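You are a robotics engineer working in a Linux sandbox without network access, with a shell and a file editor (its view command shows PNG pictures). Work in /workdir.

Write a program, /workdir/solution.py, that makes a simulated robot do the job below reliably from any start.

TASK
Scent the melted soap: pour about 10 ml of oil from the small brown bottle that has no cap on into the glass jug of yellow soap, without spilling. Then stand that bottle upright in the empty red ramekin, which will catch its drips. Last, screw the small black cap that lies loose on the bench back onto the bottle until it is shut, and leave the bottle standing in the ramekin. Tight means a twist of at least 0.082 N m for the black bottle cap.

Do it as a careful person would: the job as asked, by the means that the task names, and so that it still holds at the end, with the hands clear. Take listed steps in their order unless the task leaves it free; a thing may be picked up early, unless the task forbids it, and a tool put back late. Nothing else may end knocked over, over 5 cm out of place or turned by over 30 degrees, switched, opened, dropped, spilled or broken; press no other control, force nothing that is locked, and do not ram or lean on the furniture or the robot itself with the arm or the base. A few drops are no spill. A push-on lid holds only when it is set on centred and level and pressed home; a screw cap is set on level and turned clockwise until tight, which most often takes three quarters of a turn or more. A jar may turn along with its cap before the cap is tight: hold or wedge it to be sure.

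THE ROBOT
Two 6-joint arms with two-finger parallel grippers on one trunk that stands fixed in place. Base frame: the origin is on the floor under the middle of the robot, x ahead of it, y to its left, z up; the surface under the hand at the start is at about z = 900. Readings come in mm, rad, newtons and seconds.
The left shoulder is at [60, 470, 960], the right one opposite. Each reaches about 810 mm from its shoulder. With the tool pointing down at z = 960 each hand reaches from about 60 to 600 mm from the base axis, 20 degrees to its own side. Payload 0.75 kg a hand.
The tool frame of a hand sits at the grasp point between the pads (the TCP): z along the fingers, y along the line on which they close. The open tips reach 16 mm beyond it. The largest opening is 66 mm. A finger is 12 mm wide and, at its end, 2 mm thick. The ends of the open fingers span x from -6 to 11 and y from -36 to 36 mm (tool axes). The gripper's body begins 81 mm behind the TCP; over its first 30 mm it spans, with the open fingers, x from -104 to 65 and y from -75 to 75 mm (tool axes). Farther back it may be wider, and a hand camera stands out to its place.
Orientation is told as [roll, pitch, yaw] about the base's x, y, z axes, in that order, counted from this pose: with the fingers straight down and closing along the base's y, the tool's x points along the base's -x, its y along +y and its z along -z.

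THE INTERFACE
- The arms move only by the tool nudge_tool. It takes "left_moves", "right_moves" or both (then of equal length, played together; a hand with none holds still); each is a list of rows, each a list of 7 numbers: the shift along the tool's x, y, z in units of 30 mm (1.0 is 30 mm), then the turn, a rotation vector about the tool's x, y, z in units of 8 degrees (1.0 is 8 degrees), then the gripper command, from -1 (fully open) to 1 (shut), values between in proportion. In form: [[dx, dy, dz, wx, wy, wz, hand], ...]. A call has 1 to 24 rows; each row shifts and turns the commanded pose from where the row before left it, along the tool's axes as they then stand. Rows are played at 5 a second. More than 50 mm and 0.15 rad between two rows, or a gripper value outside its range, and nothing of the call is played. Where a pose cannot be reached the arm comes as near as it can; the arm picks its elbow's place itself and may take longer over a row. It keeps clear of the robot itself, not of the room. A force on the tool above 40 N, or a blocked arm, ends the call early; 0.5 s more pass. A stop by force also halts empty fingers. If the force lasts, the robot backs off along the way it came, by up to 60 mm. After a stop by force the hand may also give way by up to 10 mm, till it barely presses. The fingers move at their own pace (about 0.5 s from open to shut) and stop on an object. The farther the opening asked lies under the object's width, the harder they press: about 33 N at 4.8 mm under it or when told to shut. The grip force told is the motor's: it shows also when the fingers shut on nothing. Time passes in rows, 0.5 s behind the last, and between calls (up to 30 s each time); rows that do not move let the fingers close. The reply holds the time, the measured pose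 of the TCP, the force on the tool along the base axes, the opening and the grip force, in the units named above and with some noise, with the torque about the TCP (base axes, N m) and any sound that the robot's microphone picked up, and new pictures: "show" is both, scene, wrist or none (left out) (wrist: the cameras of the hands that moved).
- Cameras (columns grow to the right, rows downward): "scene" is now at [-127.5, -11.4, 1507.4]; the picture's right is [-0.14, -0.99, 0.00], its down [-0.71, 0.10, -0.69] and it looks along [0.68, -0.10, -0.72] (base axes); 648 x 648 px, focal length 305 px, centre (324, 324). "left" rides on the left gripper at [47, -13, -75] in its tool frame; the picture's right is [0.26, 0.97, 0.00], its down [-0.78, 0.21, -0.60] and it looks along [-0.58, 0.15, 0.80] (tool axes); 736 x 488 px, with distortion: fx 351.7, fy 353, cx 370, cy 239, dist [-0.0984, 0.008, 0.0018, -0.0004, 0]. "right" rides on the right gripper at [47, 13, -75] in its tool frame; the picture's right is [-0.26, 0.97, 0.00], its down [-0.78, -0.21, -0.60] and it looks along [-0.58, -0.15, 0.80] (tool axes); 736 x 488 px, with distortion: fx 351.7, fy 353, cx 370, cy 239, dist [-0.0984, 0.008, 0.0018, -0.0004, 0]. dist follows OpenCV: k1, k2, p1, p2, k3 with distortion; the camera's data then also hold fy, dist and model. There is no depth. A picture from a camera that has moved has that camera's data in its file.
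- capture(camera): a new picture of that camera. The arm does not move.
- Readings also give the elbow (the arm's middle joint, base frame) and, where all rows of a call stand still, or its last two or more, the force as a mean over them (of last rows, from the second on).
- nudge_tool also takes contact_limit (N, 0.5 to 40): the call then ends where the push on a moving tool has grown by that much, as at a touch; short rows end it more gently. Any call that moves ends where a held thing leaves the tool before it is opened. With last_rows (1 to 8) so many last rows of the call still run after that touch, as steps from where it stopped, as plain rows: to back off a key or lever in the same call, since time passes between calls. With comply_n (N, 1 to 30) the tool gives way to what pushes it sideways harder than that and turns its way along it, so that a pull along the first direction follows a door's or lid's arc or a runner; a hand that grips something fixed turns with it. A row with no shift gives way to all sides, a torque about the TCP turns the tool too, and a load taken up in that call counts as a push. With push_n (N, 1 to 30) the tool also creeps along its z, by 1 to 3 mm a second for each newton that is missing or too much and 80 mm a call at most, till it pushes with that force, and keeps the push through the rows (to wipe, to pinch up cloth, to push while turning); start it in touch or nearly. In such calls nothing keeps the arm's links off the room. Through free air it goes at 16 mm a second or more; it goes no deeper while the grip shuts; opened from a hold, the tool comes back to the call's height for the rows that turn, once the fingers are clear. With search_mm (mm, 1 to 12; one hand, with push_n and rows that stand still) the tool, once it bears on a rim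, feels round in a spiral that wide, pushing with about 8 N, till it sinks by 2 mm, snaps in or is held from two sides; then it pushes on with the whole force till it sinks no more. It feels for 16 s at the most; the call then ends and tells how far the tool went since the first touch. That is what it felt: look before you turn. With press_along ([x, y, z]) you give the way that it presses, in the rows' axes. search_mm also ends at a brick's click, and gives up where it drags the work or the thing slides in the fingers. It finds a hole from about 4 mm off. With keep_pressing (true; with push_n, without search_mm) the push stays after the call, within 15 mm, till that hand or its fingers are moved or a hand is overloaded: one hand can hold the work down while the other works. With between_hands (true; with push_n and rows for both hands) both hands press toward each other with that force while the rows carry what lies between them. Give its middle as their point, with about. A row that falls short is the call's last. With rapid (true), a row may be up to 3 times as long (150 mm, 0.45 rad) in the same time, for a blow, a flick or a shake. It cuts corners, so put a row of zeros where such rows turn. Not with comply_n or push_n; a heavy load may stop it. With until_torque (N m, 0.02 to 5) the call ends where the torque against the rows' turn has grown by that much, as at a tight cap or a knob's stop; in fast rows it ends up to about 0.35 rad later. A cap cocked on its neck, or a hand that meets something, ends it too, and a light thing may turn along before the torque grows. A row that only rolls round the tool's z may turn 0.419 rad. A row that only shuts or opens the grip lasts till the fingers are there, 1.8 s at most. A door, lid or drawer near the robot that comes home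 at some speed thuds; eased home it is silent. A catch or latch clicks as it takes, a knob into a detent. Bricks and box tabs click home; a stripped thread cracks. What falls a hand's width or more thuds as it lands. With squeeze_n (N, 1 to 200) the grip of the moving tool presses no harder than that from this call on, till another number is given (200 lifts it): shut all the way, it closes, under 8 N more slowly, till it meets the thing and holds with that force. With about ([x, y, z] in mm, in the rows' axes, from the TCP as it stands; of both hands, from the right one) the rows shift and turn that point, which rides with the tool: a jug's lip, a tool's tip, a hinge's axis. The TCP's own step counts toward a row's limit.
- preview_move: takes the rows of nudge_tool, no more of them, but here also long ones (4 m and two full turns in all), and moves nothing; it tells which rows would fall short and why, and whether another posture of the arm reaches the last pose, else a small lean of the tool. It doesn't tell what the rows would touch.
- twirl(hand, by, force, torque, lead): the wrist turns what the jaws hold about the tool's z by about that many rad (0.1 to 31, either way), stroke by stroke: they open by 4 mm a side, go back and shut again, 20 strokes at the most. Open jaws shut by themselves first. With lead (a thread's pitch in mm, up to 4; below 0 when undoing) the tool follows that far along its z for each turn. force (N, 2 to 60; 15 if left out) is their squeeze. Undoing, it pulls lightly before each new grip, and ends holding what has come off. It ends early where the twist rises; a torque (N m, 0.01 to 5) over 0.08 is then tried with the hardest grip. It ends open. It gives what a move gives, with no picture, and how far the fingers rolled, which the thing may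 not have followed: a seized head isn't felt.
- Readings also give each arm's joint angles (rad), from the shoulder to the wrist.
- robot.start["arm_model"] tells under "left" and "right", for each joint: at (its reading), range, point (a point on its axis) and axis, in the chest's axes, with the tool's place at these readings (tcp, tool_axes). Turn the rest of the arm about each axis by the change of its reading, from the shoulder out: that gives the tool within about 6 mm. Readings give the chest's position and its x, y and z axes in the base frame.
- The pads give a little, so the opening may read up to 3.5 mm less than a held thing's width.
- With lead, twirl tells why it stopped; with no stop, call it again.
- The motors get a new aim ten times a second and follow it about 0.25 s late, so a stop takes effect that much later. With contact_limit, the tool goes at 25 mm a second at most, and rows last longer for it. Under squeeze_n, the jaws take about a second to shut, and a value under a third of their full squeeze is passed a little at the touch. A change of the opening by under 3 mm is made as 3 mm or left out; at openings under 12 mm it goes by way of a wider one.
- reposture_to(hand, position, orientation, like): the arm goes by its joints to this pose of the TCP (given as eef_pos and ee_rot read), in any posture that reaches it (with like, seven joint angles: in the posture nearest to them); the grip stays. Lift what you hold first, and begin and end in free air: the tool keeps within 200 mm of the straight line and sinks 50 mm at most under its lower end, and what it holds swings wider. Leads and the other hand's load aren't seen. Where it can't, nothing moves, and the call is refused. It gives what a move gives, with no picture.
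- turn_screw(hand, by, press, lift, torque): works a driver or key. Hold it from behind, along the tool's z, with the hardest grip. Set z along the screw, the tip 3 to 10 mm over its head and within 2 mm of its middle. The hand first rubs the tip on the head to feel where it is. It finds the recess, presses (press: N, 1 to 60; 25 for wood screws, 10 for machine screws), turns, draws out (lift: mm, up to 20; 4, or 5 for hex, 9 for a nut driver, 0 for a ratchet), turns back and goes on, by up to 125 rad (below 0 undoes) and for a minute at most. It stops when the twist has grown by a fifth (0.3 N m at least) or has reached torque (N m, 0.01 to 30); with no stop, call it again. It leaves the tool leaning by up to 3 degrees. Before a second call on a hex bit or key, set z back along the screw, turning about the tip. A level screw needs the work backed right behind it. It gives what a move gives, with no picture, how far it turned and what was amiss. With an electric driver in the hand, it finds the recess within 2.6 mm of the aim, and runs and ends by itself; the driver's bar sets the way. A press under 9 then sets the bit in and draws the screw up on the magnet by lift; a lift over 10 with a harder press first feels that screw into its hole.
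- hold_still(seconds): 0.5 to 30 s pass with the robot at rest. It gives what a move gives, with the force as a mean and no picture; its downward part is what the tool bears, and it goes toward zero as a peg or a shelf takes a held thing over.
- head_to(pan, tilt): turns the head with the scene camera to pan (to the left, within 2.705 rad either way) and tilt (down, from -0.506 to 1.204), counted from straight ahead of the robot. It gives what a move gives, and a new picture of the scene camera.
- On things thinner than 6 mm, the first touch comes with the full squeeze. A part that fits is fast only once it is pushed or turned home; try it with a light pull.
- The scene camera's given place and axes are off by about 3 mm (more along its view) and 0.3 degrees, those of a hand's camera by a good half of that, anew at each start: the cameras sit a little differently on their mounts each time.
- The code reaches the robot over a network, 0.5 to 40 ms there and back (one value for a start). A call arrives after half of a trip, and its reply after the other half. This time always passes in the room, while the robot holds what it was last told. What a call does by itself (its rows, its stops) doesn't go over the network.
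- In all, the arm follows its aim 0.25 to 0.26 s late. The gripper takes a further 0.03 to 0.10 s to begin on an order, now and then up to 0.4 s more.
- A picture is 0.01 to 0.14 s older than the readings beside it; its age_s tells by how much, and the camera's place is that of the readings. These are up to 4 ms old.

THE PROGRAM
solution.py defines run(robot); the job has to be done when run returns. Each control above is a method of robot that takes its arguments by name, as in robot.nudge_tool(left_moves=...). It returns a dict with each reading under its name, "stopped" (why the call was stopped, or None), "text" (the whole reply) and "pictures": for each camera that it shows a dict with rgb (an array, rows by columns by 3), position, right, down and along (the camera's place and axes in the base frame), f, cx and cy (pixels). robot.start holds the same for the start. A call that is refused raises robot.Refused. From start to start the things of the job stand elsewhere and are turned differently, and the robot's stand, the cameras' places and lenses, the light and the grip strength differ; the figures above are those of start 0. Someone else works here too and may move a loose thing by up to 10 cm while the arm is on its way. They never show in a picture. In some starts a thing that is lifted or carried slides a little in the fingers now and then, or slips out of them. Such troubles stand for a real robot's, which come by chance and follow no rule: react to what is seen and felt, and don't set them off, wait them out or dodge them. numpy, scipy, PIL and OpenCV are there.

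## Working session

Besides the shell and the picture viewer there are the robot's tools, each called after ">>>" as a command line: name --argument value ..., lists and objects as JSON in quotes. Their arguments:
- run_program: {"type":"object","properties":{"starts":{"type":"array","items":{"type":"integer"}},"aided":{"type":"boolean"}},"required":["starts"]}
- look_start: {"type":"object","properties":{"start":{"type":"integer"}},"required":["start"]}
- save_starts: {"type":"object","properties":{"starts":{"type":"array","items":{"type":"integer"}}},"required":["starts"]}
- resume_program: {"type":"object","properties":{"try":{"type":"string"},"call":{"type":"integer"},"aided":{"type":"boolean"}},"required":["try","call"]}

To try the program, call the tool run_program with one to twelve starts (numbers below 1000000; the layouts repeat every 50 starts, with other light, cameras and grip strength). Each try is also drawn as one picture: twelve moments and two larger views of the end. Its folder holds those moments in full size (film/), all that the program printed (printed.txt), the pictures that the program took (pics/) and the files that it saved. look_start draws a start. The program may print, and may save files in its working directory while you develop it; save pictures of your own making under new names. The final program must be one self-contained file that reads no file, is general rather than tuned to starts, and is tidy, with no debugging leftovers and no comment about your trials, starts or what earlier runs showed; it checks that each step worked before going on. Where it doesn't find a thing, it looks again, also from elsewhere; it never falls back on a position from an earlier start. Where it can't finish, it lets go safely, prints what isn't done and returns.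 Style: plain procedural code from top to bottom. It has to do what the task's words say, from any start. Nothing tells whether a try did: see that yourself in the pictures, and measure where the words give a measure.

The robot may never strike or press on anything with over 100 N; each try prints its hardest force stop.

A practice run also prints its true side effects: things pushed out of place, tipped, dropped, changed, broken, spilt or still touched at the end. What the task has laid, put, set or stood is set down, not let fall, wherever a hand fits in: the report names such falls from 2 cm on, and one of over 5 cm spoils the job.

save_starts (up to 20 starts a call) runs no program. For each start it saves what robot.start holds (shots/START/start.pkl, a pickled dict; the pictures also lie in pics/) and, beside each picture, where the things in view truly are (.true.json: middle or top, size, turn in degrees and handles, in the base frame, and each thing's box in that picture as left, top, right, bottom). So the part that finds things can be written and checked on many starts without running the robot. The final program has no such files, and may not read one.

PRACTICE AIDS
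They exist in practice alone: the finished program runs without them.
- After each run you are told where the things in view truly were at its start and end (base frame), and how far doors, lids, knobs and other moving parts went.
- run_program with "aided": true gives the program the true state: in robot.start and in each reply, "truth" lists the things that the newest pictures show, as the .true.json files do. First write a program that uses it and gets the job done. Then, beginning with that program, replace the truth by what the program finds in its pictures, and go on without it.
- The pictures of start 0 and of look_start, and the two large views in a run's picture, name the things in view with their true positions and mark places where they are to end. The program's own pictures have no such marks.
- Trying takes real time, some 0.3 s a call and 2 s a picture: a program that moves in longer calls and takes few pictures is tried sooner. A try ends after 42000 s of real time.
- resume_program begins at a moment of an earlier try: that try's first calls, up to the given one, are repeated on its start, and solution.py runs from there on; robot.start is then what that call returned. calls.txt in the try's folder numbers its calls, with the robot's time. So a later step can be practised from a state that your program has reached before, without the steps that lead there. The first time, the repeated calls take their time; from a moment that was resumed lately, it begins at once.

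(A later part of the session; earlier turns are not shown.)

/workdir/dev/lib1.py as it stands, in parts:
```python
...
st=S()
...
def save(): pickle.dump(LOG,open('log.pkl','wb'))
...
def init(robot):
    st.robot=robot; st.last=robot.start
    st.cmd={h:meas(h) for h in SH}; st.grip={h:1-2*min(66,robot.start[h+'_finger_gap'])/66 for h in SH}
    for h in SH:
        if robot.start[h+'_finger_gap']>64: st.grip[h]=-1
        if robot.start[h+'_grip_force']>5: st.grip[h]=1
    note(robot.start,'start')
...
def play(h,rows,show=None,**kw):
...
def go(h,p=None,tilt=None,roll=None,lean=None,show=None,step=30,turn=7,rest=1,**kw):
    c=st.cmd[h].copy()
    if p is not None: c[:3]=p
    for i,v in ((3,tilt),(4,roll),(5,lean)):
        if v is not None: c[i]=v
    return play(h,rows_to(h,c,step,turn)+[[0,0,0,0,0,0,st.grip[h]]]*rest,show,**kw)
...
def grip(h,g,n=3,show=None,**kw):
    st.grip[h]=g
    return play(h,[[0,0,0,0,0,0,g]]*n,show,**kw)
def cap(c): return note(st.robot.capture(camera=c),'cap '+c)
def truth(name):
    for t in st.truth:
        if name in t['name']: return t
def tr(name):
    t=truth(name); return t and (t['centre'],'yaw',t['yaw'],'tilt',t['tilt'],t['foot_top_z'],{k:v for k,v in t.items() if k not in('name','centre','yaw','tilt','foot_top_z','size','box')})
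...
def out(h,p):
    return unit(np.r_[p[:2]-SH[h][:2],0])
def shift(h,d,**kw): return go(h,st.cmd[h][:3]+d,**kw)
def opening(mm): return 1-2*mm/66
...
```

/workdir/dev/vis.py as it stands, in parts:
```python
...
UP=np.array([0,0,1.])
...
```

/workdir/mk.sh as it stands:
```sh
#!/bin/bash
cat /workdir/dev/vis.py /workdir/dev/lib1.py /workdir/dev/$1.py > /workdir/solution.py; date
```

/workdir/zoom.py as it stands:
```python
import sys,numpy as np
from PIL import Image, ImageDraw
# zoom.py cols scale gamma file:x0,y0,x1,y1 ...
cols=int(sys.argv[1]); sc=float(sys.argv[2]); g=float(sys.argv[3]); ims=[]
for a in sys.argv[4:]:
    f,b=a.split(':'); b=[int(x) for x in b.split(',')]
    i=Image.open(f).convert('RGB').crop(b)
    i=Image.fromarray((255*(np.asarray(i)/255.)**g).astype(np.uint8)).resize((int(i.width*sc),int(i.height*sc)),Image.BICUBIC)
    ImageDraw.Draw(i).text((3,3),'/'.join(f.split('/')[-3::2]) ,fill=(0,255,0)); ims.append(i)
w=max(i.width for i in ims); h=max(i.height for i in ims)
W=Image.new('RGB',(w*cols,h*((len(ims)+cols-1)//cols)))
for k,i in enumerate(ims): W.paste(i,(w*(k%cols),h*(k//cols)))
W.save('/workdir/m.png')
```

View /workdir/m.png

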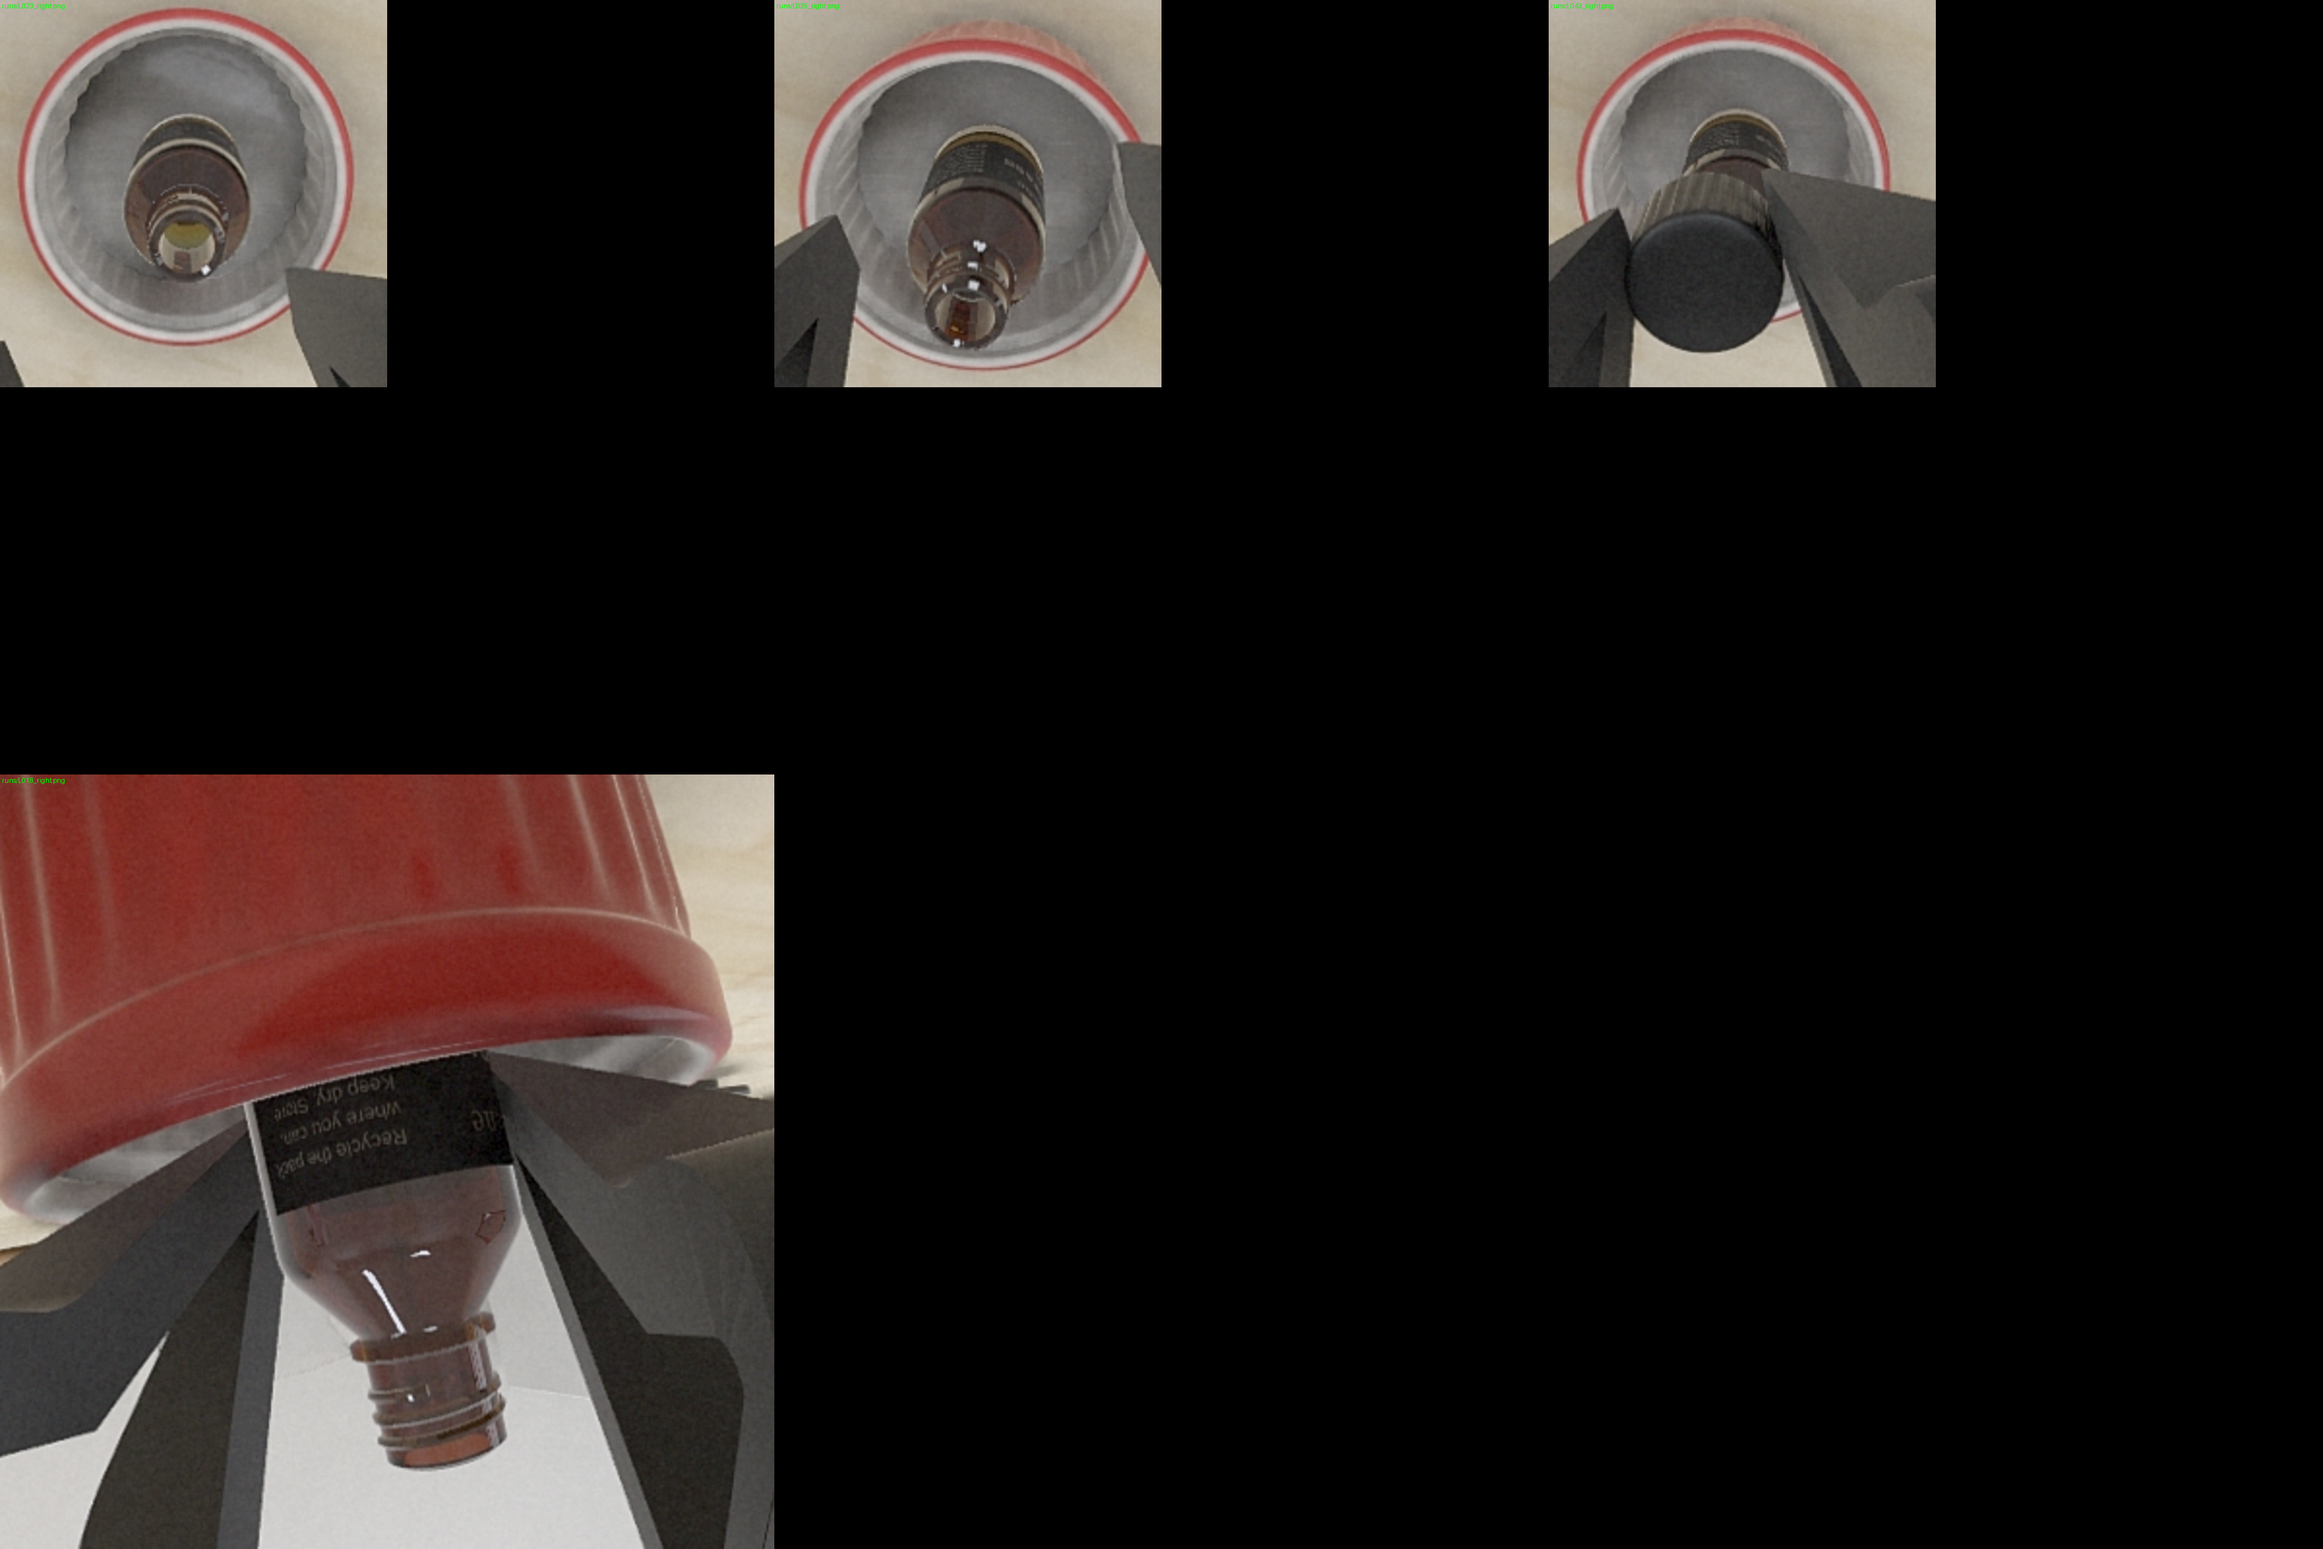

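```bash
cd /workdir && tail -5 runs/008_start11/calls.txt | cut -c1-200; cat > dev/e6.py <<'EOF'
def run(robot):
    try: run1(robot)
    finally: save()
def both():
    cap('left'); print('  B',tr('oil bottle'),'C',tr('black bottle cap'),'R',tr('ramekin'))
def run1(robot):
    init(robot); h='right'; st.grip[h]=1
    bt=np.array([432,-142,908.])
    go('left',bt-out('left',bt)*130+UP*150,45,0,0); go('left',bt-out('left',bt)*110+UP*95,48,rest=2)
    for gap in (25,15,8,4):
        cap('left'); b=truth('oil bottle'); c=truth('black bottle cap')
        d=np.array(b['centre'])+UP*(39.5+8+gap)-c['centre']
        shift(h,d,step=10,rest=2)
    both()
    r=play(h,[[0,0,0,0,0,0,1]]*8,push_n=6); both()
    print(r['text'])
EOF
./mk.sh e6
```

```text
39 41.5 s capture
40 42.3 s nudge_tool
41 46.0 s nudge_tool
42 47.1 s nudge_tool
43 47.1 s capture
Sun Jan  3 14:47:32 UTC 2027
```

>>> resume_program --try "008_start11" --call 43 --aided true

```text
start 11: the program ran to its end; ended at 62 s after 14 calls; force stops 0; side effects: lemongrass oil/cap is still touched; picture: runs/009_start11/film.png
truly, at the start (base frame, mm): lemongrass oil bottle middle [477.0, -271.0, 939.0], turned -158.0 degrees; glass measuring jug middle [730.0, -302.0, 954.0], turned 112.0 degrees; ramekin middle [431.0, -142.0, 923.0], turned 162.0 degrees; microwave time dial middle [656.0, 384.0, 1046.0], turned to 0.0 degrees (shut 0.0, open 330.0); microwave door middle [659.0, 615.0, 1041.0], turned to 0.0 degrees (shut 0.0, open 100.0); microwave stop button middle [663.0, 407.0, 946.0], slid to -0.0 (shut 0.0, open 2.0); microwave start button middle [667.0, 363.0, 946.0], slid to -0.0 (shut 0.0, open 2.0)
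truly, at the end (base frame, mm): lemongrass oil bottle middle [431.0, -142.0, 948.0], turned -142.0 degrees; glass measuring jug middle [730.0, -302.0, 954.0], turned 112.0 degrees; ramekin middle [431.0, -143.0, 923.0], turned 162.0 degrees; black bottle cap middle [432.0, -142.0, 995.0], turned -48.0 degrees; stirring spoon middle [758.0, -281.0, 965.0], turned 173.0 degrees; teaspoon middle [731.0, -7.0, 907.0], turned 10.0 degrees; kitchen scale middle [676.0, 148.0, 909.0], turned -85.0 degrees; small dish middle [803.0, -112.0, 916.0], turned -85.0 degrees
truly, parts that move: microwave time dial turns from 0 (shut) to 330 (open) degrees: 0 at the start, 0 to 0 on the way, 0 at the end; microwave door turns from 0 (shut) to 100 (open) degrees: 0 at the start, 0 to 0 on the way, 0 at the end; microwave stop button slides from 0 (shut) to 2 (open) mm: -0 at the start, -0 to -0 on the way, -0 at the end; microwave start button slides from 0 (shut) to 2 (open) mm: -0 at the start, -0 to -0 on the way, -0 at the end; spray button slides from 0 (shut) to 6 (open) mm: -0 at the start, -0 to -0 on the way, -0 at the end
  0.6] err=[-0.1  2.2 -4.8 -1.2  0.4  0.6] F=[-6.9, 14.1, -2.5] T=[0.27, 0.22, 0.0] gap=66.0 gf=0.0 q5=[-0.019, 0.705, 0.01]
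#3 t=54.5 l m=[ 374.5  -47.8 1003.5   47.5    0.6    0.2] err=[-0.4  0.2  0.5 -0.5  0.6  0.2] F=[-0.4, -2.2, 5.1] T=[0.35, 0.14, 0.0] gap=66.0 gf=0.0 q5=[-0.007, 0.483, -0.005]
#5 t=56.3 r m=[ 424.4 -141.2 1048.2   -0.6    0.3    0. ] err=[-5.  -2.4 17.2  1.9  0.1  0.3] F=[-18.2, -16.0, -9.5] T=[0.13, -0.12, -0.02] gap=21.8 gf=13.1 q5=[0.0, 1.768, 0.003]
#7 t=57.8 r m=[ 431.2 -138.  1024.5   -0.1    0.1    0. ] err=[-3.2 -1.2 21.   2.4 -0.1  0.3] F=[-1.9, -1.7, 3.7] T=[-0.13, 0.13, 0.0] gap=21.8 gf=13.7 q5=[0.0, 1.686, 0.0]
#9 t=59.2 r m=[ 430.4 -138.6 1007.1   -1.     0.1    0. ] err=[-2.   0.2 14.1  1.4 -0.1  0.3] F=[12.6, 11.2, 10.2] T=[-0.27, 0.3, -0.03] gap=21.8 gf=13.5 q5=[0.0, 1.642, 0.0]
#11 t=60.3 r m=[ 430.4 -138.6 1007.1   -1.     0.1    0. ] err=[-1.   1.2 10.6  1.4 -0.1  0.3] F=[12.9, 12.5, 7.2] T=[0.16, -0.18, 0.01] gap=21.8 gf=13.3 q5=[0.0, 1.642, 0.0]
  B ([432.0, -142.0, 947.0], 'yaw', -141.0, 'tilt', 0, [908.0, 987.0], {}) C ([433.0, -141.0, 995.0], 'yaw', -47.0, 'tilt', 1, [987.0, 1004.0], {}) R ([431.0, -143.0, 923.0], 'yaw', 162.0, 'tilt', 0, [900.0, 946.0], {})
#13 t=62.5 r m=[ 429.6 -139.2 1006.7   -0.7    0.1    0. ] err=[-1.8  0.6 10.2  1.8 -0.1  0.3] F=[15.3, 15.3, 13.9] T=[-0.31, 0.27, -0.05] gap=21.8 gf=13.9 q5=[0.0, 1.628, 0.0]
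  B ([431.0, -142.0, 948.0], 'yaw', -142.0, 'tilt', 1, [908.0, 987.0], {}) C ([432.0, -142.0, 995.0], 'yaw', -48.0, 'tilt', 1, [987.0, 1003.0], {}) R ([431.0, -143.0, 923.0], 'yaw', 162.0, 'tilt', 0, [900.0, 946.0], {})
clock: 62.5
left_eef_pos: [374.6, -47.7, 1003.4]
left_ee_rot: [0.014, -0.829, -1.04]
left_force: [-0.9, -2.4, 5.6]
left_mean force: [0.13, -2.18, 6.27]
left_wrist_torque: [0.34, 0.18, 0.0]
left_finger_gap: 66.0
left_grip_force: 0.1
left_joint angles: [1.026, 0.387, 0.0, 1.442, -0.007, 0.483, -0.005]
left_elbow: [147.0, 325.9, 1215.0]
right_eef_pos: [429.6, -139.2, 1006.7]
right_ee_rot: [0.0, 0.012, 0.728]
right_force: [15.3, 15.3, 13.9]
right_mean force: [14.79, 14.34, 11.92]
right_wrist_torque: [-0.31, 0.27, -0.05]
right_finger_gap: 21.8
right_grip_force: 13.9
right_joint angles: [0.73, 0.511, 0.0, 1.014, 0.0, 1.628, 0.0]
right_elbow: [208.1, -338.0, 1193.0]
right joints allow a turn about the tool's z of: [2.967, -2.967]
chest position: [-0.2, 0.0, 960.1]
chest axes: [[1.0, 0.0, 0.0001], [0.0, 1.0, -0.0001], [-0.0001, 0.0001, 1.0]]
head pan, tilt: [-0.164, 0.665]
```

```bash
cd /workdir && R=runs/009_start11; ls $R; head -3 $R/printed.txt | cut -c1-200; python zoom.py 3 2.2 0.7 $R/L008_left.png:250,60,530,360 $R/L012_left.png:250,60,530,360 $R/L014_left.png:250,60,530,360
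```

```text
L004_left.png
L006_left.png
L008_left.png
L010_left.png
L012_left.png
L014_left.png
calls.txt
film
film.png
log.pkl
pics
printed.txt
solution.py
#2 t=53.2 l m=[ 364.4  -28.7 1053.2   43.8    0.4    0.6] err=[-0.1  2.2 -4.8 -1.2  0.4  0.6] F=[-6.9, 14.1, -2.5] T=[0.27, 0.22, 0.0] gap=66.0 gf=0.0 q5=[-0.019, 0.705, 0.01]
#3 t=54.5 l m=[ 374.5  -47.8 1003.5   47.5    0.6    0.2] err=[-0.4  0.2  0.5 -0.5  0.6  0.2] F=[-0.4, -2.2, 5.1] T=[0.35, 0.14, 0.0] gap=66.0 gf=0.0 q5=[-0.007, 0.483, -0.005]
#5 t=56.3 r m=[ 424.4 -141.2 1048.2   -0.6    0.3    0. ] err=[-5.  -2.4 17.2  1.9  0.1  0.3] F=[-18.2, -16.0, -9.5] T=[0.13, -0.12, -0.02] gap=21.8 gf=13.1 q5=[0.0, 1.768, 0.003]
```

View /workdir/m.png

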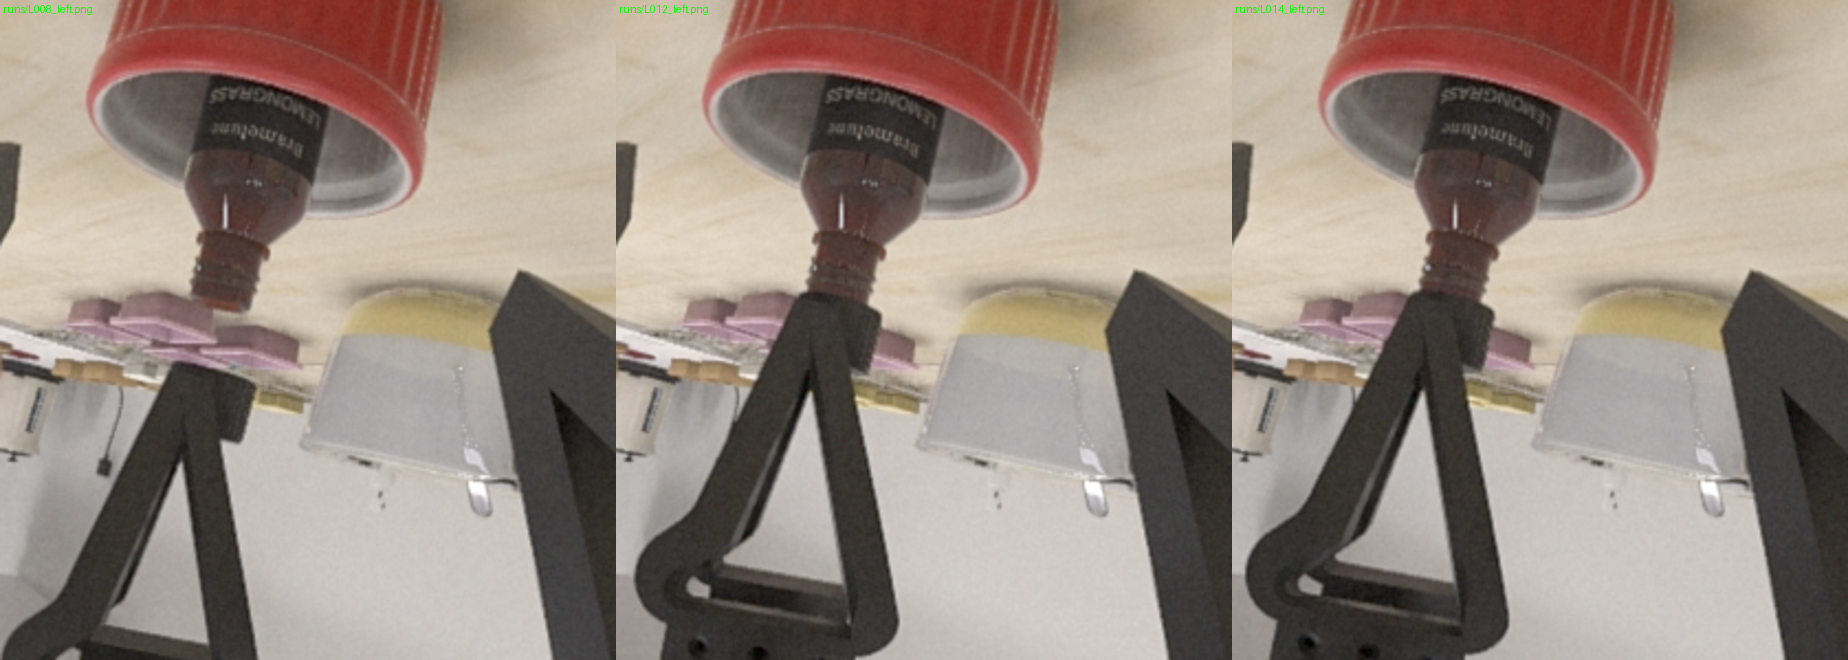

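```bash
cd /workdir && tail -2 runs/009_start11/calls.txt | cut -c1-200; cat > dev/e7.py <<'EOF'
def run(robot):
    try: run1(robot)
    finally: save()
def both():
    cap('left'); print('  B',tr('oil bottle'),'C',tr('black bottle cap'),'R',tr('ramekin')[:3])
def turn(h,deg,rate=12,**kw):
    n=int(np.ceil(abs(deg)/rate)); st.cmd[h][4]+=deg
    return play(h,[[0,0,0,0,0,deg/n/8,st.grip[h]]]*n,**kw)
def run1(robot):
    init(robot); h='right'; st.grip[h]=1
    turn(h,-60,push_n=4); both()
    turn(h,-90,push_n=4); both()
    for i in range(5):
        turn(h,60,push_n=6); both()
EOF
./mk.sh e7
```

```text
56 62.5 s nudge_tool
57 62.5 s capture
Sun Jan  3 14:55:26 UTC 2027
```

>>> resume_program --try "009_start11" --call 57 --aided true

```text
start 11: the program ran to its end; ended at 74 s after 14 calls; force stops 0; side effects: lemongrass oil/cap is still touched; picture: runs/010_start11/film.png
truly, at the start (base frame, mm): lemongrass oil bottle middle [477.0, -271.0, 939.0], turned -158.0 degrees; glass measuring jug middle [730.0, -302.0, 954.0], turned 112.0 degrees; ramekin middle [431.0, -142.0, 923.0], turned 162.0 degrees; microwave time dial middle [656.0, 384.0, 1046.0], turned to 0.0 degrees (shut 0.0, open 330.0); microwave door middle [659.0, 615.0, 1041.0], turned to 0.0 degrees (shut 0.0, open 100.0); microwave stop button middle [663.0, 407.0, 946.0], slid to -0.0 (shut 0.0, open 2.0); microwave start button middle [667.0, 363.0, 946.0], slid to -0.0 (shut 0.0, open 2.0)
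truly, at the end (base frame, mm): lemongrass oil bottle middle [431.0, -146.0, 947.0], turned -105.0 degrees; glass measuring jug middle [730.0, -302.0, 954.0], turned 112.0 degrees; ramekin middle [431.0, -143.0, 923.0], turned 162.0 degrees; black bottle cap middle [431.0, -146.0, 984.0], turned 164.0 degrees; stirring spoon middle [758.0, -281.0, 965.0], turned 173.0 degrees; teaspoon middle [731.0, -7.0, 907.0], turned 10.0 degrees; kitchen scale middle [676.0, 148.0, 909.0], turned -85.0 degrees; small dish middle [803.0, -112.0, 916.0], turned -85.0 degrees
truly, parts that move: microwave time dial turns from 0 (shut) to 330 (open) degrees: 0 at the start, 0 to 0 on the way, 0 at the end; microwave door turns from 0 (shut) to 100 (open) degrees: 0 at the start, 0 to 0 on the way, 0 at the end; microwave stop button slides from 0 (shut) to 2 (open) mm: -0 at the start, -0 to -0 on the way, -0 at the end; microwave start button slides from 0 (shut) to 2 (open) mm: -0 at the start, -0 to -0 on the way, -0 at the end
1 -0.4  0.4 -0.1] F=[7.8, 9.0, 5.1] T=[-0.28, 0.15, -0.03] gap=21.8 gf=13.0 q5=[-0.002, 1.616, -1.04]
  B ([431.0, -142.0, 948.0], 'yaw', -138.0, 'tilt', 1, [908.0, 988.0], {}) C ([430.0, -142.0, 989.0], 'yaw', 11.0, 'tilt', 5, [980.0, 999.0], {}) R ([431.0, -143.0, 923.0], 'yaw', 162.0)
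#3 t=66.2 r m=[ 430.  -141.   997.1   -0.4 -149.2   -0.1] err=[ 0.4 -1.5 -9.6  0.3  0.7 -0.1] F=[8.4, 6.7, 7.9] T=[-0.09, 0.2, -0.04] gap=21.8 gf=12.8 q5=[-0.002, 1.585, -2.602]
  B ([431.0, -145.0, 948.0], 'yaw', -69.0, 'tilt', 2, [908.0, 988.0], {}) C ([430.0, -145.0, 986.0], 'yaw', 99.0, 'tilt', 2, [978.0, 995.0], {}) R ([431.0, -143.0, 923.0], 'yaw', 162.0)
#5 t=67.7 r m=[ 430.5 -140.9  996.6   -0.1  -90.4   -0.1] err=[  0.9  -1.4 -10.1   0.6  -0.5  -0.1] F=[3.5, 2.7, 6.5] T=[0.05, -0.27, 0.06] gap=21.8 gf=13.3 q5=[-0.003, 1.58, -1.578]
  B ([432.0, -145.0, 948.0], 'yaw', -69.0, 'tilt', 2, [908.0, 988.0], {}) C ([431.0, -143.0, 986.0], 'yaw', 40.0, 'tilt', 2, [977.0, 995.0], {}) R ([431.0, -143.0, 923.0], 'yaw', 162.0)
#7 t=69.3 r m=[ 429.  -141.9  995.7   -0.1  -30.4   -0.1] err=[ -0.6  -2.4 -11.    0.5  -0.5  -0.1] F=[-0.5, 0.1, 5.5] T=[-0.3, 0.21, 0.06] gap=21.6 gf=12.7 q5=[-0.002, 1.573, -0.531]
  B ([431.0, -145.0, 948.0], 'yaw', -75.0, 'tilt', 2, [908.0, 988.0], {}) C ([431.0, -144.0, 985.0], 'yaw', -20.0, 'tilt', 2, [977.0, 994.0], {}) R ([431.0, -143.0, 923.0], 'yaw', 162.0)
#9 t=70.8 r m=[ 428.8 -141.5  995.    -0.1   29.5    0.1] err=[ -0.8  -2.  -11.7   0.6  -0.6   0.1] F=[0.6, 0.0, 7.3] T=[-0.3, 0.2, 0.05] gap=21.8 gf=14.0 q5=[0.0, 1.569, 0.513]
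  B ([431.0, -146.0, 948.0], 'yaw', -87.0, 'tilt', 2, [908.0, 988.0], {}) C ([431.0, -144.0, 985.0], 'yaw', -79.0, 'tilt', 2, [977.0, 994.0], {}) R ([431.0, -143.0, 923.0], 'yaw', 162.0)
#11 t=72.4 r m=[ 429.5 -140.9  994.2    0.2   89.6   -0.1] err=[ -0.1  -1.4 -12.5   0.9  -0.5  -0.1] F=[8.7, 7.4, 15.7] T=[-0.33, 0.32, 0.04] gap=21.6 gf=13.0 q5=[0.0, 1.56, 1.564]
  B ([431.0, -145.0, 948.0], 'yaw', -99.0, 'tilt', 1, [908.0, 988.0], {}) C ([432.0, -145.0, 984.0], 'yaw', -139.0, 'tilt', 1, [976.0, 993.0], {}) R ([431.0, -143.0, 923.0], 'yaw', 162.0)
#13 t=74.0 r m=[ 430.3 -141.   991.1    0.2  149.5   -0.2] err=[  0.7  -1.5 -15.6   0.9  -0.6  -0.2] F=[12.3, 8.6, 17.9] T=[-0.34, 0.33, 0.08] gap=22.1 gf=14.6 q5=[-0.003, 1.55, 2.611]
  B ([431.0, -146.0, 947.0], 'yaw', -105.0, 'tilt', 0, [908.0, 987.0], {}) C ([431.0, -146.0, 984.0], 'yaw', 164.0, 'tilt', 0, [976.0, 992.0], {}) R ([431.0, -143.0, 923.0], 'yaw', 162.0)
```

```bash
cd /workdir && R=runs/010_start11; head -1 $R/printed.txt | cut -c1-200; python zoom.py 4 3 0.6 $(for i in 02 04 06 08 10 12 14; do echo $R/L0${i}_left.png:290,80,440,260; done)
```

```text
#1 t=64.0 r m=[ 428.9 -140.6 1000.6   -1.1  -59.5   -0.1] err=[-0.7 -1.1 -6.1 -0.4  0.4 -0.1] F=[7.8, 9.0, 5.1] T=[-0.28, 0.15, -0.03] gap=21.8 gf=13.0 q5=[-0.002, 1.616, -1.04]
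```

View /workdir/m.png

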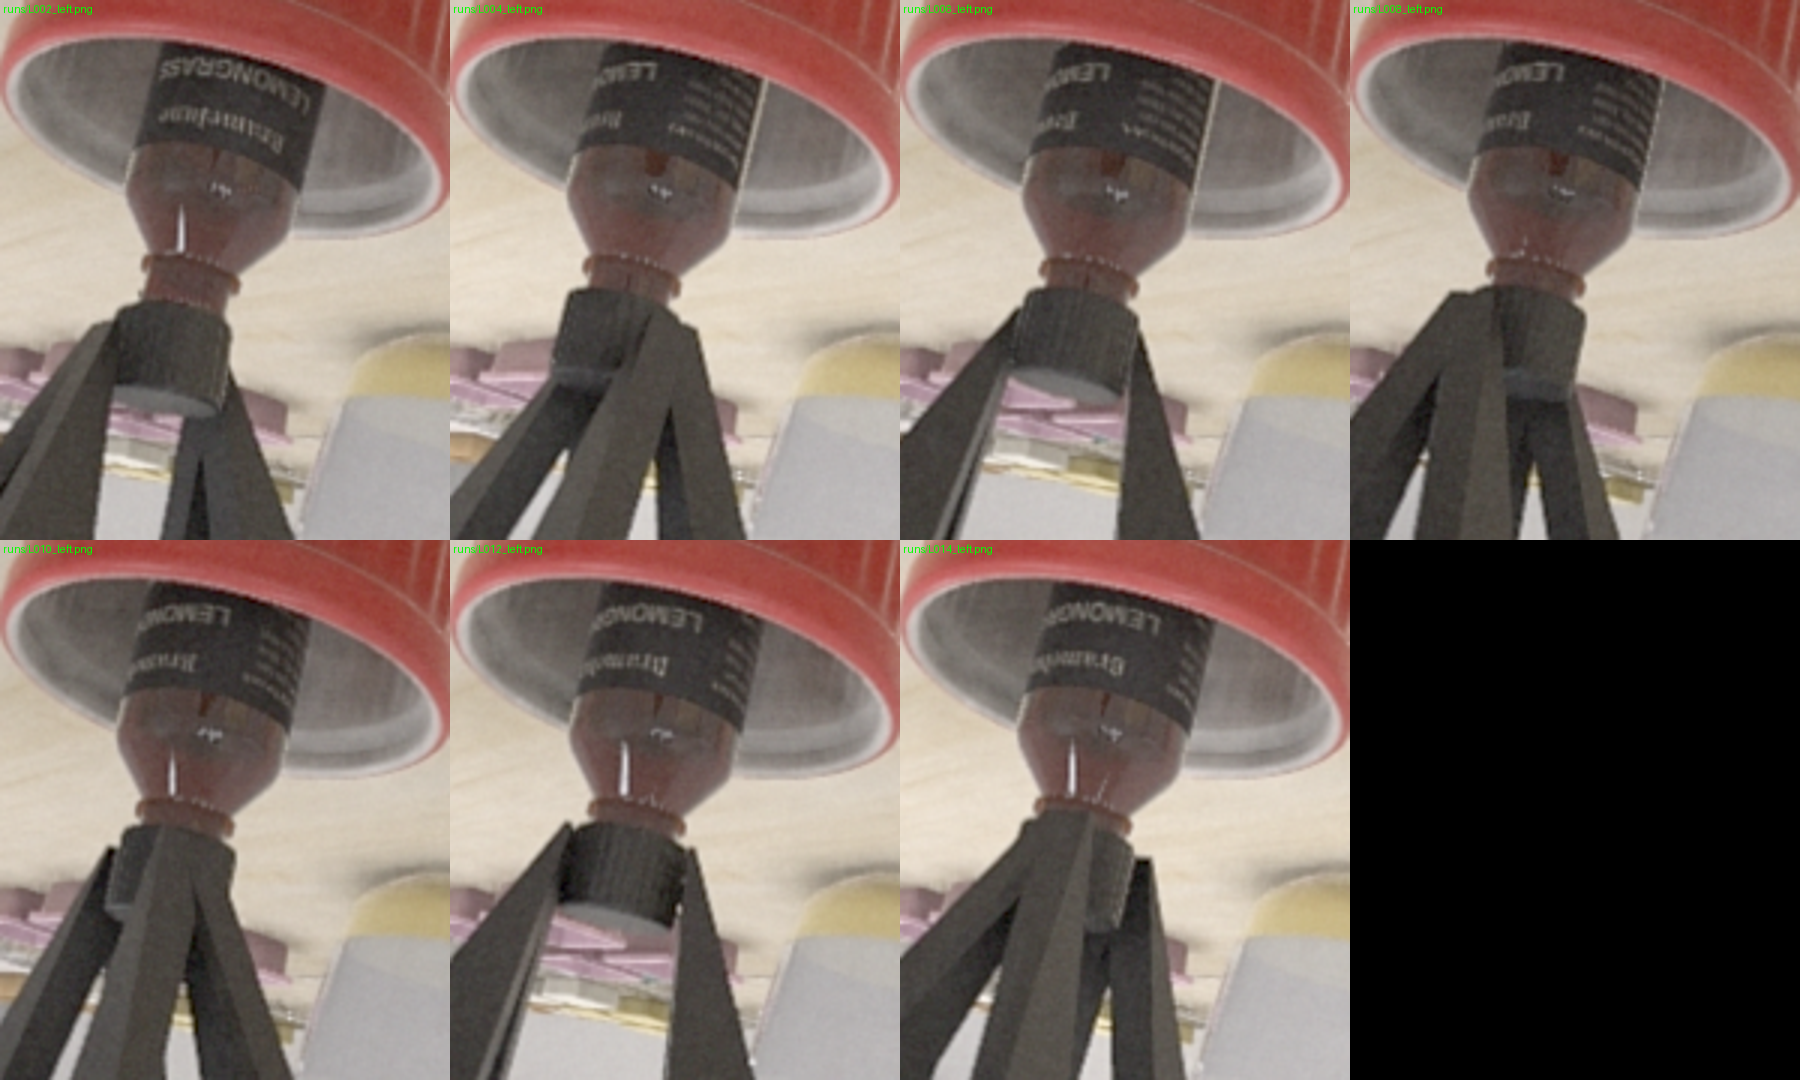

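```bash
cd /workdir && cat > dev/e8.py <<'EOF'
def run(robot):
    try: run1(robot)
    finally: save()
def both():
    cap('left'); b=tr('oil bottle'); c=tr('black bottle cap'); print('  B',b[:5],'C',c[:6],'rel',(b[2]-c[2])%360,'R',tr('ramekin')[:3])
def turn(h,deg,rate=12,**kw):
    n=int(np.ceil(abs(deg)/rate)); st.cmd[h][4]+=deg
    return play(h,[[0,0,0,0,0,deg/n/8,st.grip[h]]]*n,**kw)
def run1(robot):
    init(robot); h='right'; st.grip[h]=1
    for k in range(3):
        grip(h,opening(32)); both()
        if k==0: shift(h,UP*4,rest=2)
        turn(h,-300,rate=20); grip(h,1,squeeze_n=200); both()
        for i in range(5):
            turn(h,60,push_n=[10,15,25][k]); both()
EOF
./mk.sh e8
```

```text
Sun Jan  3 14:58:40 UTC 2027
```

>>> resume_program --try "010_start11" --call 71 --aided true

```text
start 11: the program ran to its end; ended at 118 s after 46 calls; force stops 0; side effects: ramekin was pushed out of place; lemongrass oil is still touched; ramekin is still touched; picture: runs/011_start11/film.png
truly, at the start (base frame, mm): lemongrass oil bottle middle [477.0, -271.0, 939.0], turned -158.0 degrees; glass measuring jug middle [730.0, -302.0, 954.0], turned 112.0 degrees; ramekin middle [431.0, -142.0, 923.0], turned 162.0 degrees; microwave time dial middle [656.0, 384.0, 1046.0], turned to 0.0 degrees (shut 0.0, open 330.0); microwave door middle [659.0, 615.0, 1041.0], turned to 0.0 degrees (shut 0.0, open 100.0); microwave stop button middle [663.0, 407.0, 946.0], slid to -0.0 (shut 0.0, open 2.0); microwave start button middle [667.0, 363.0, 946.0], slid to -0.0 (shut 0.0, open 2.0)
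truly, at the end (base frame, mm): lemongrass oil bottle middle [442.0, -151.0, 948.0], turned 98.0 degrees; glass measuring jug middle [730.0, -302.0, 954.0], turned 112.0 degrees; ramekin middle [442.0, -143.0, 923.0], turned 28.0 degrees; black bottle cap middle [439.0, -151.0, 983.0], turned -166.0 degrees; stirring spoon middle [758.0, -281.0, 965.0], turned 173.0 degrees; teaspoon middle [731.0, -7.0, 907.0], turned 10.0 degrees; small dish middle [803.0, -112.0, 916.0], turned -85.0 degrees; kitchen scale middle [676.0, 148.0, 909.0], turned -85.0 degrees
truly, parts that move: microwave time dial turns from 0 (shut) to 330 (open) degrees: 0 at the start, 0 to 0 on the way, 0 at the end; microwave door turns from 0 (shut) to 100 (open) degrees: 0 at the start, 0 to 0 on the way, 0 at the end; microwave stop button slides from 0 (shut) to 2 (open) mm: -0 at the start, -0 to -0 on the way, -0 at the end; microwave start button slides from 0 (shut) to 2 (open) mm: -0 at the start, -0 to -0 on the way, -0 at the end
 -144.0, 947.0], 'yaw', 108.0, 'tilt', 0) C ([432.0, -144.0, 982.0], 'yaw', -156.0, 'tilt', 0, [974.0, 990.0]) rel 264.0 R ([431.0, -143.0, 923.0], 'yaw', 162.0)
#34 t=109.0 r m=[ 428.9 -141.7  932.7   -0.2 -149.3   -0. ] err=[ -1.3  -0.5 -62.6  -0.4   1.2   0.1] F=[-0.3, -0.5, 4.1] T=[-0.17, 0.08, 0.0] gap=33.1 gf=2.2 q5=[-0.002, 1.375, -2.606]
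#35 t=110.4 r m=[ 429.2 -141.6  932.6   -0.1 -149.7   -0.1] err=[ -1.   -0.4 -62.7  -0.3   0.8   0.1] F=[7.7, 6.9, 10.2] T=[-0.18, 0.38, 0.06] gap=32.4 gf=21.7 q5=[-0.002, 1.375, -2.615]
  B ([431.0, -144.0, 948.0], 'yaw', 26.0, 'tilt', 1) C ([431.0, -144.0, 983.0], 'yaw', 122.0, 'tilt', 1, [974.0, 991.0]) rel 264.0 R ([431.0, -143.0, 923.0], 'yaw', 162.0)
#37 t=111.9 r m=[ 431.  -137.8  926.1    2.   -90.7   -0.1] err=[  0.8   3.4 -69.2   1.8  -0.2   0.1] F=[6.7, 5.6, 22.4] T=[-0.34, 0.3, 0.19] gap=32.4 gf=21.6 q5=[-0.002, 1.311, -1.583]
  B ([432.0, -139.0, 947.0], 'yaw', -26.0, 'tilt', 0) C ([432.0, -139.0, 982.0], 'yaw', 70.0, 'tilt', 0, [974.0, 990.0]) rel 264.0 R ([431.0, -142.0, 923.0], 'yaw', 161.0)
#39 t=113.5 r m=[ 437.1 -142.6  925.1    2.8  -32.7   -0.9] err=[  6.9  -1.4 -70.2   2.6  -2.2  -0.7] F=[5.3, 1.0, 24.8] T=[-0.9, 0.14, 0.41] gap=31.8 gf=20.8 q5=[-0.016, 1.292, -0.56]
  B ([438.0, -145.0, 948.0], 'yaw', -82.0, 'tilt', 2) C ([437.0, -145.0, 983.0], 'yaw', 14.0, 'tilt', 2, [974.0, 991.0]) rel 264.0 R ([438.0, -140.0, 923.0], 'yaw', 139.0)
#41 t=115.0 r m=[ 438.5 -142.3  925.1    3.3   27.8   -0.8] err=[  8.3  -1.1 -70.2   3.1  -1.7  -0.6] F=[-2.2, -7.3, 24.1] T=[-0.05, 0.07, 0.44] gap=31.8 gf=20.4 q5=[-0.014, 1.281, 0.494]
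  B ([440.0, -145.0, 948.0], 'yaw', -142.0, 'tilt', 2) C ([439.0, -145.0, 983.0], 'yaw', -47.0, 'tilt', 2, [974.0, 992.0]) rel 265.0 R ([443.0, -143.0, 923.0], 'yaw', 93.0)
#43 t=116.6 r m=[ 444.7 -148.9  925.2    3.6   87.    -1.6] err=[ 14.5  -7.7 -70.1   3.3  -2.5  -1.5] F=[13.9, 1.3, 31.9] T=[-0.87, 0.98, 0.42] gap=31.9 gf=20.3 q5=[-0.03, 1.274, 1.538]
  B ([446.0, -153.0, 948.0], 'yaw', 158.0, 'tilt', 3) C ([444.0, -153.0, 983.0], 'yaw', -107.0, 'tilt', 3, [974.0, 992.0]) rel 265.0 R ([443.0, -147.0, 923.0], 'yaw', 68.0)
#45 t=118.1 r m=[ 442.6 -147.4  925.4    3.4  147.5   -1.1] err=[ 12.4  -6.2 -69.9   3.2  -2.   -0.9] F=[8.6, -1.8, 31.4] T=[-0.45, 0.4, 0.42] gap=31.8 gf=21.1 q5=[-0.021, 1.276, 2.588]
  B ([442.0, -151.0, 948.0], 'yaw', 98.0, 'tilt', 4) C ([439.0, -151.0, 983.0], 'yaw', -166.0, 'tilt', 4, [974.0, 992.0]) rel 264.0 R ([442.0, -143.0, 923.0], 'yaw', 28.0)
```

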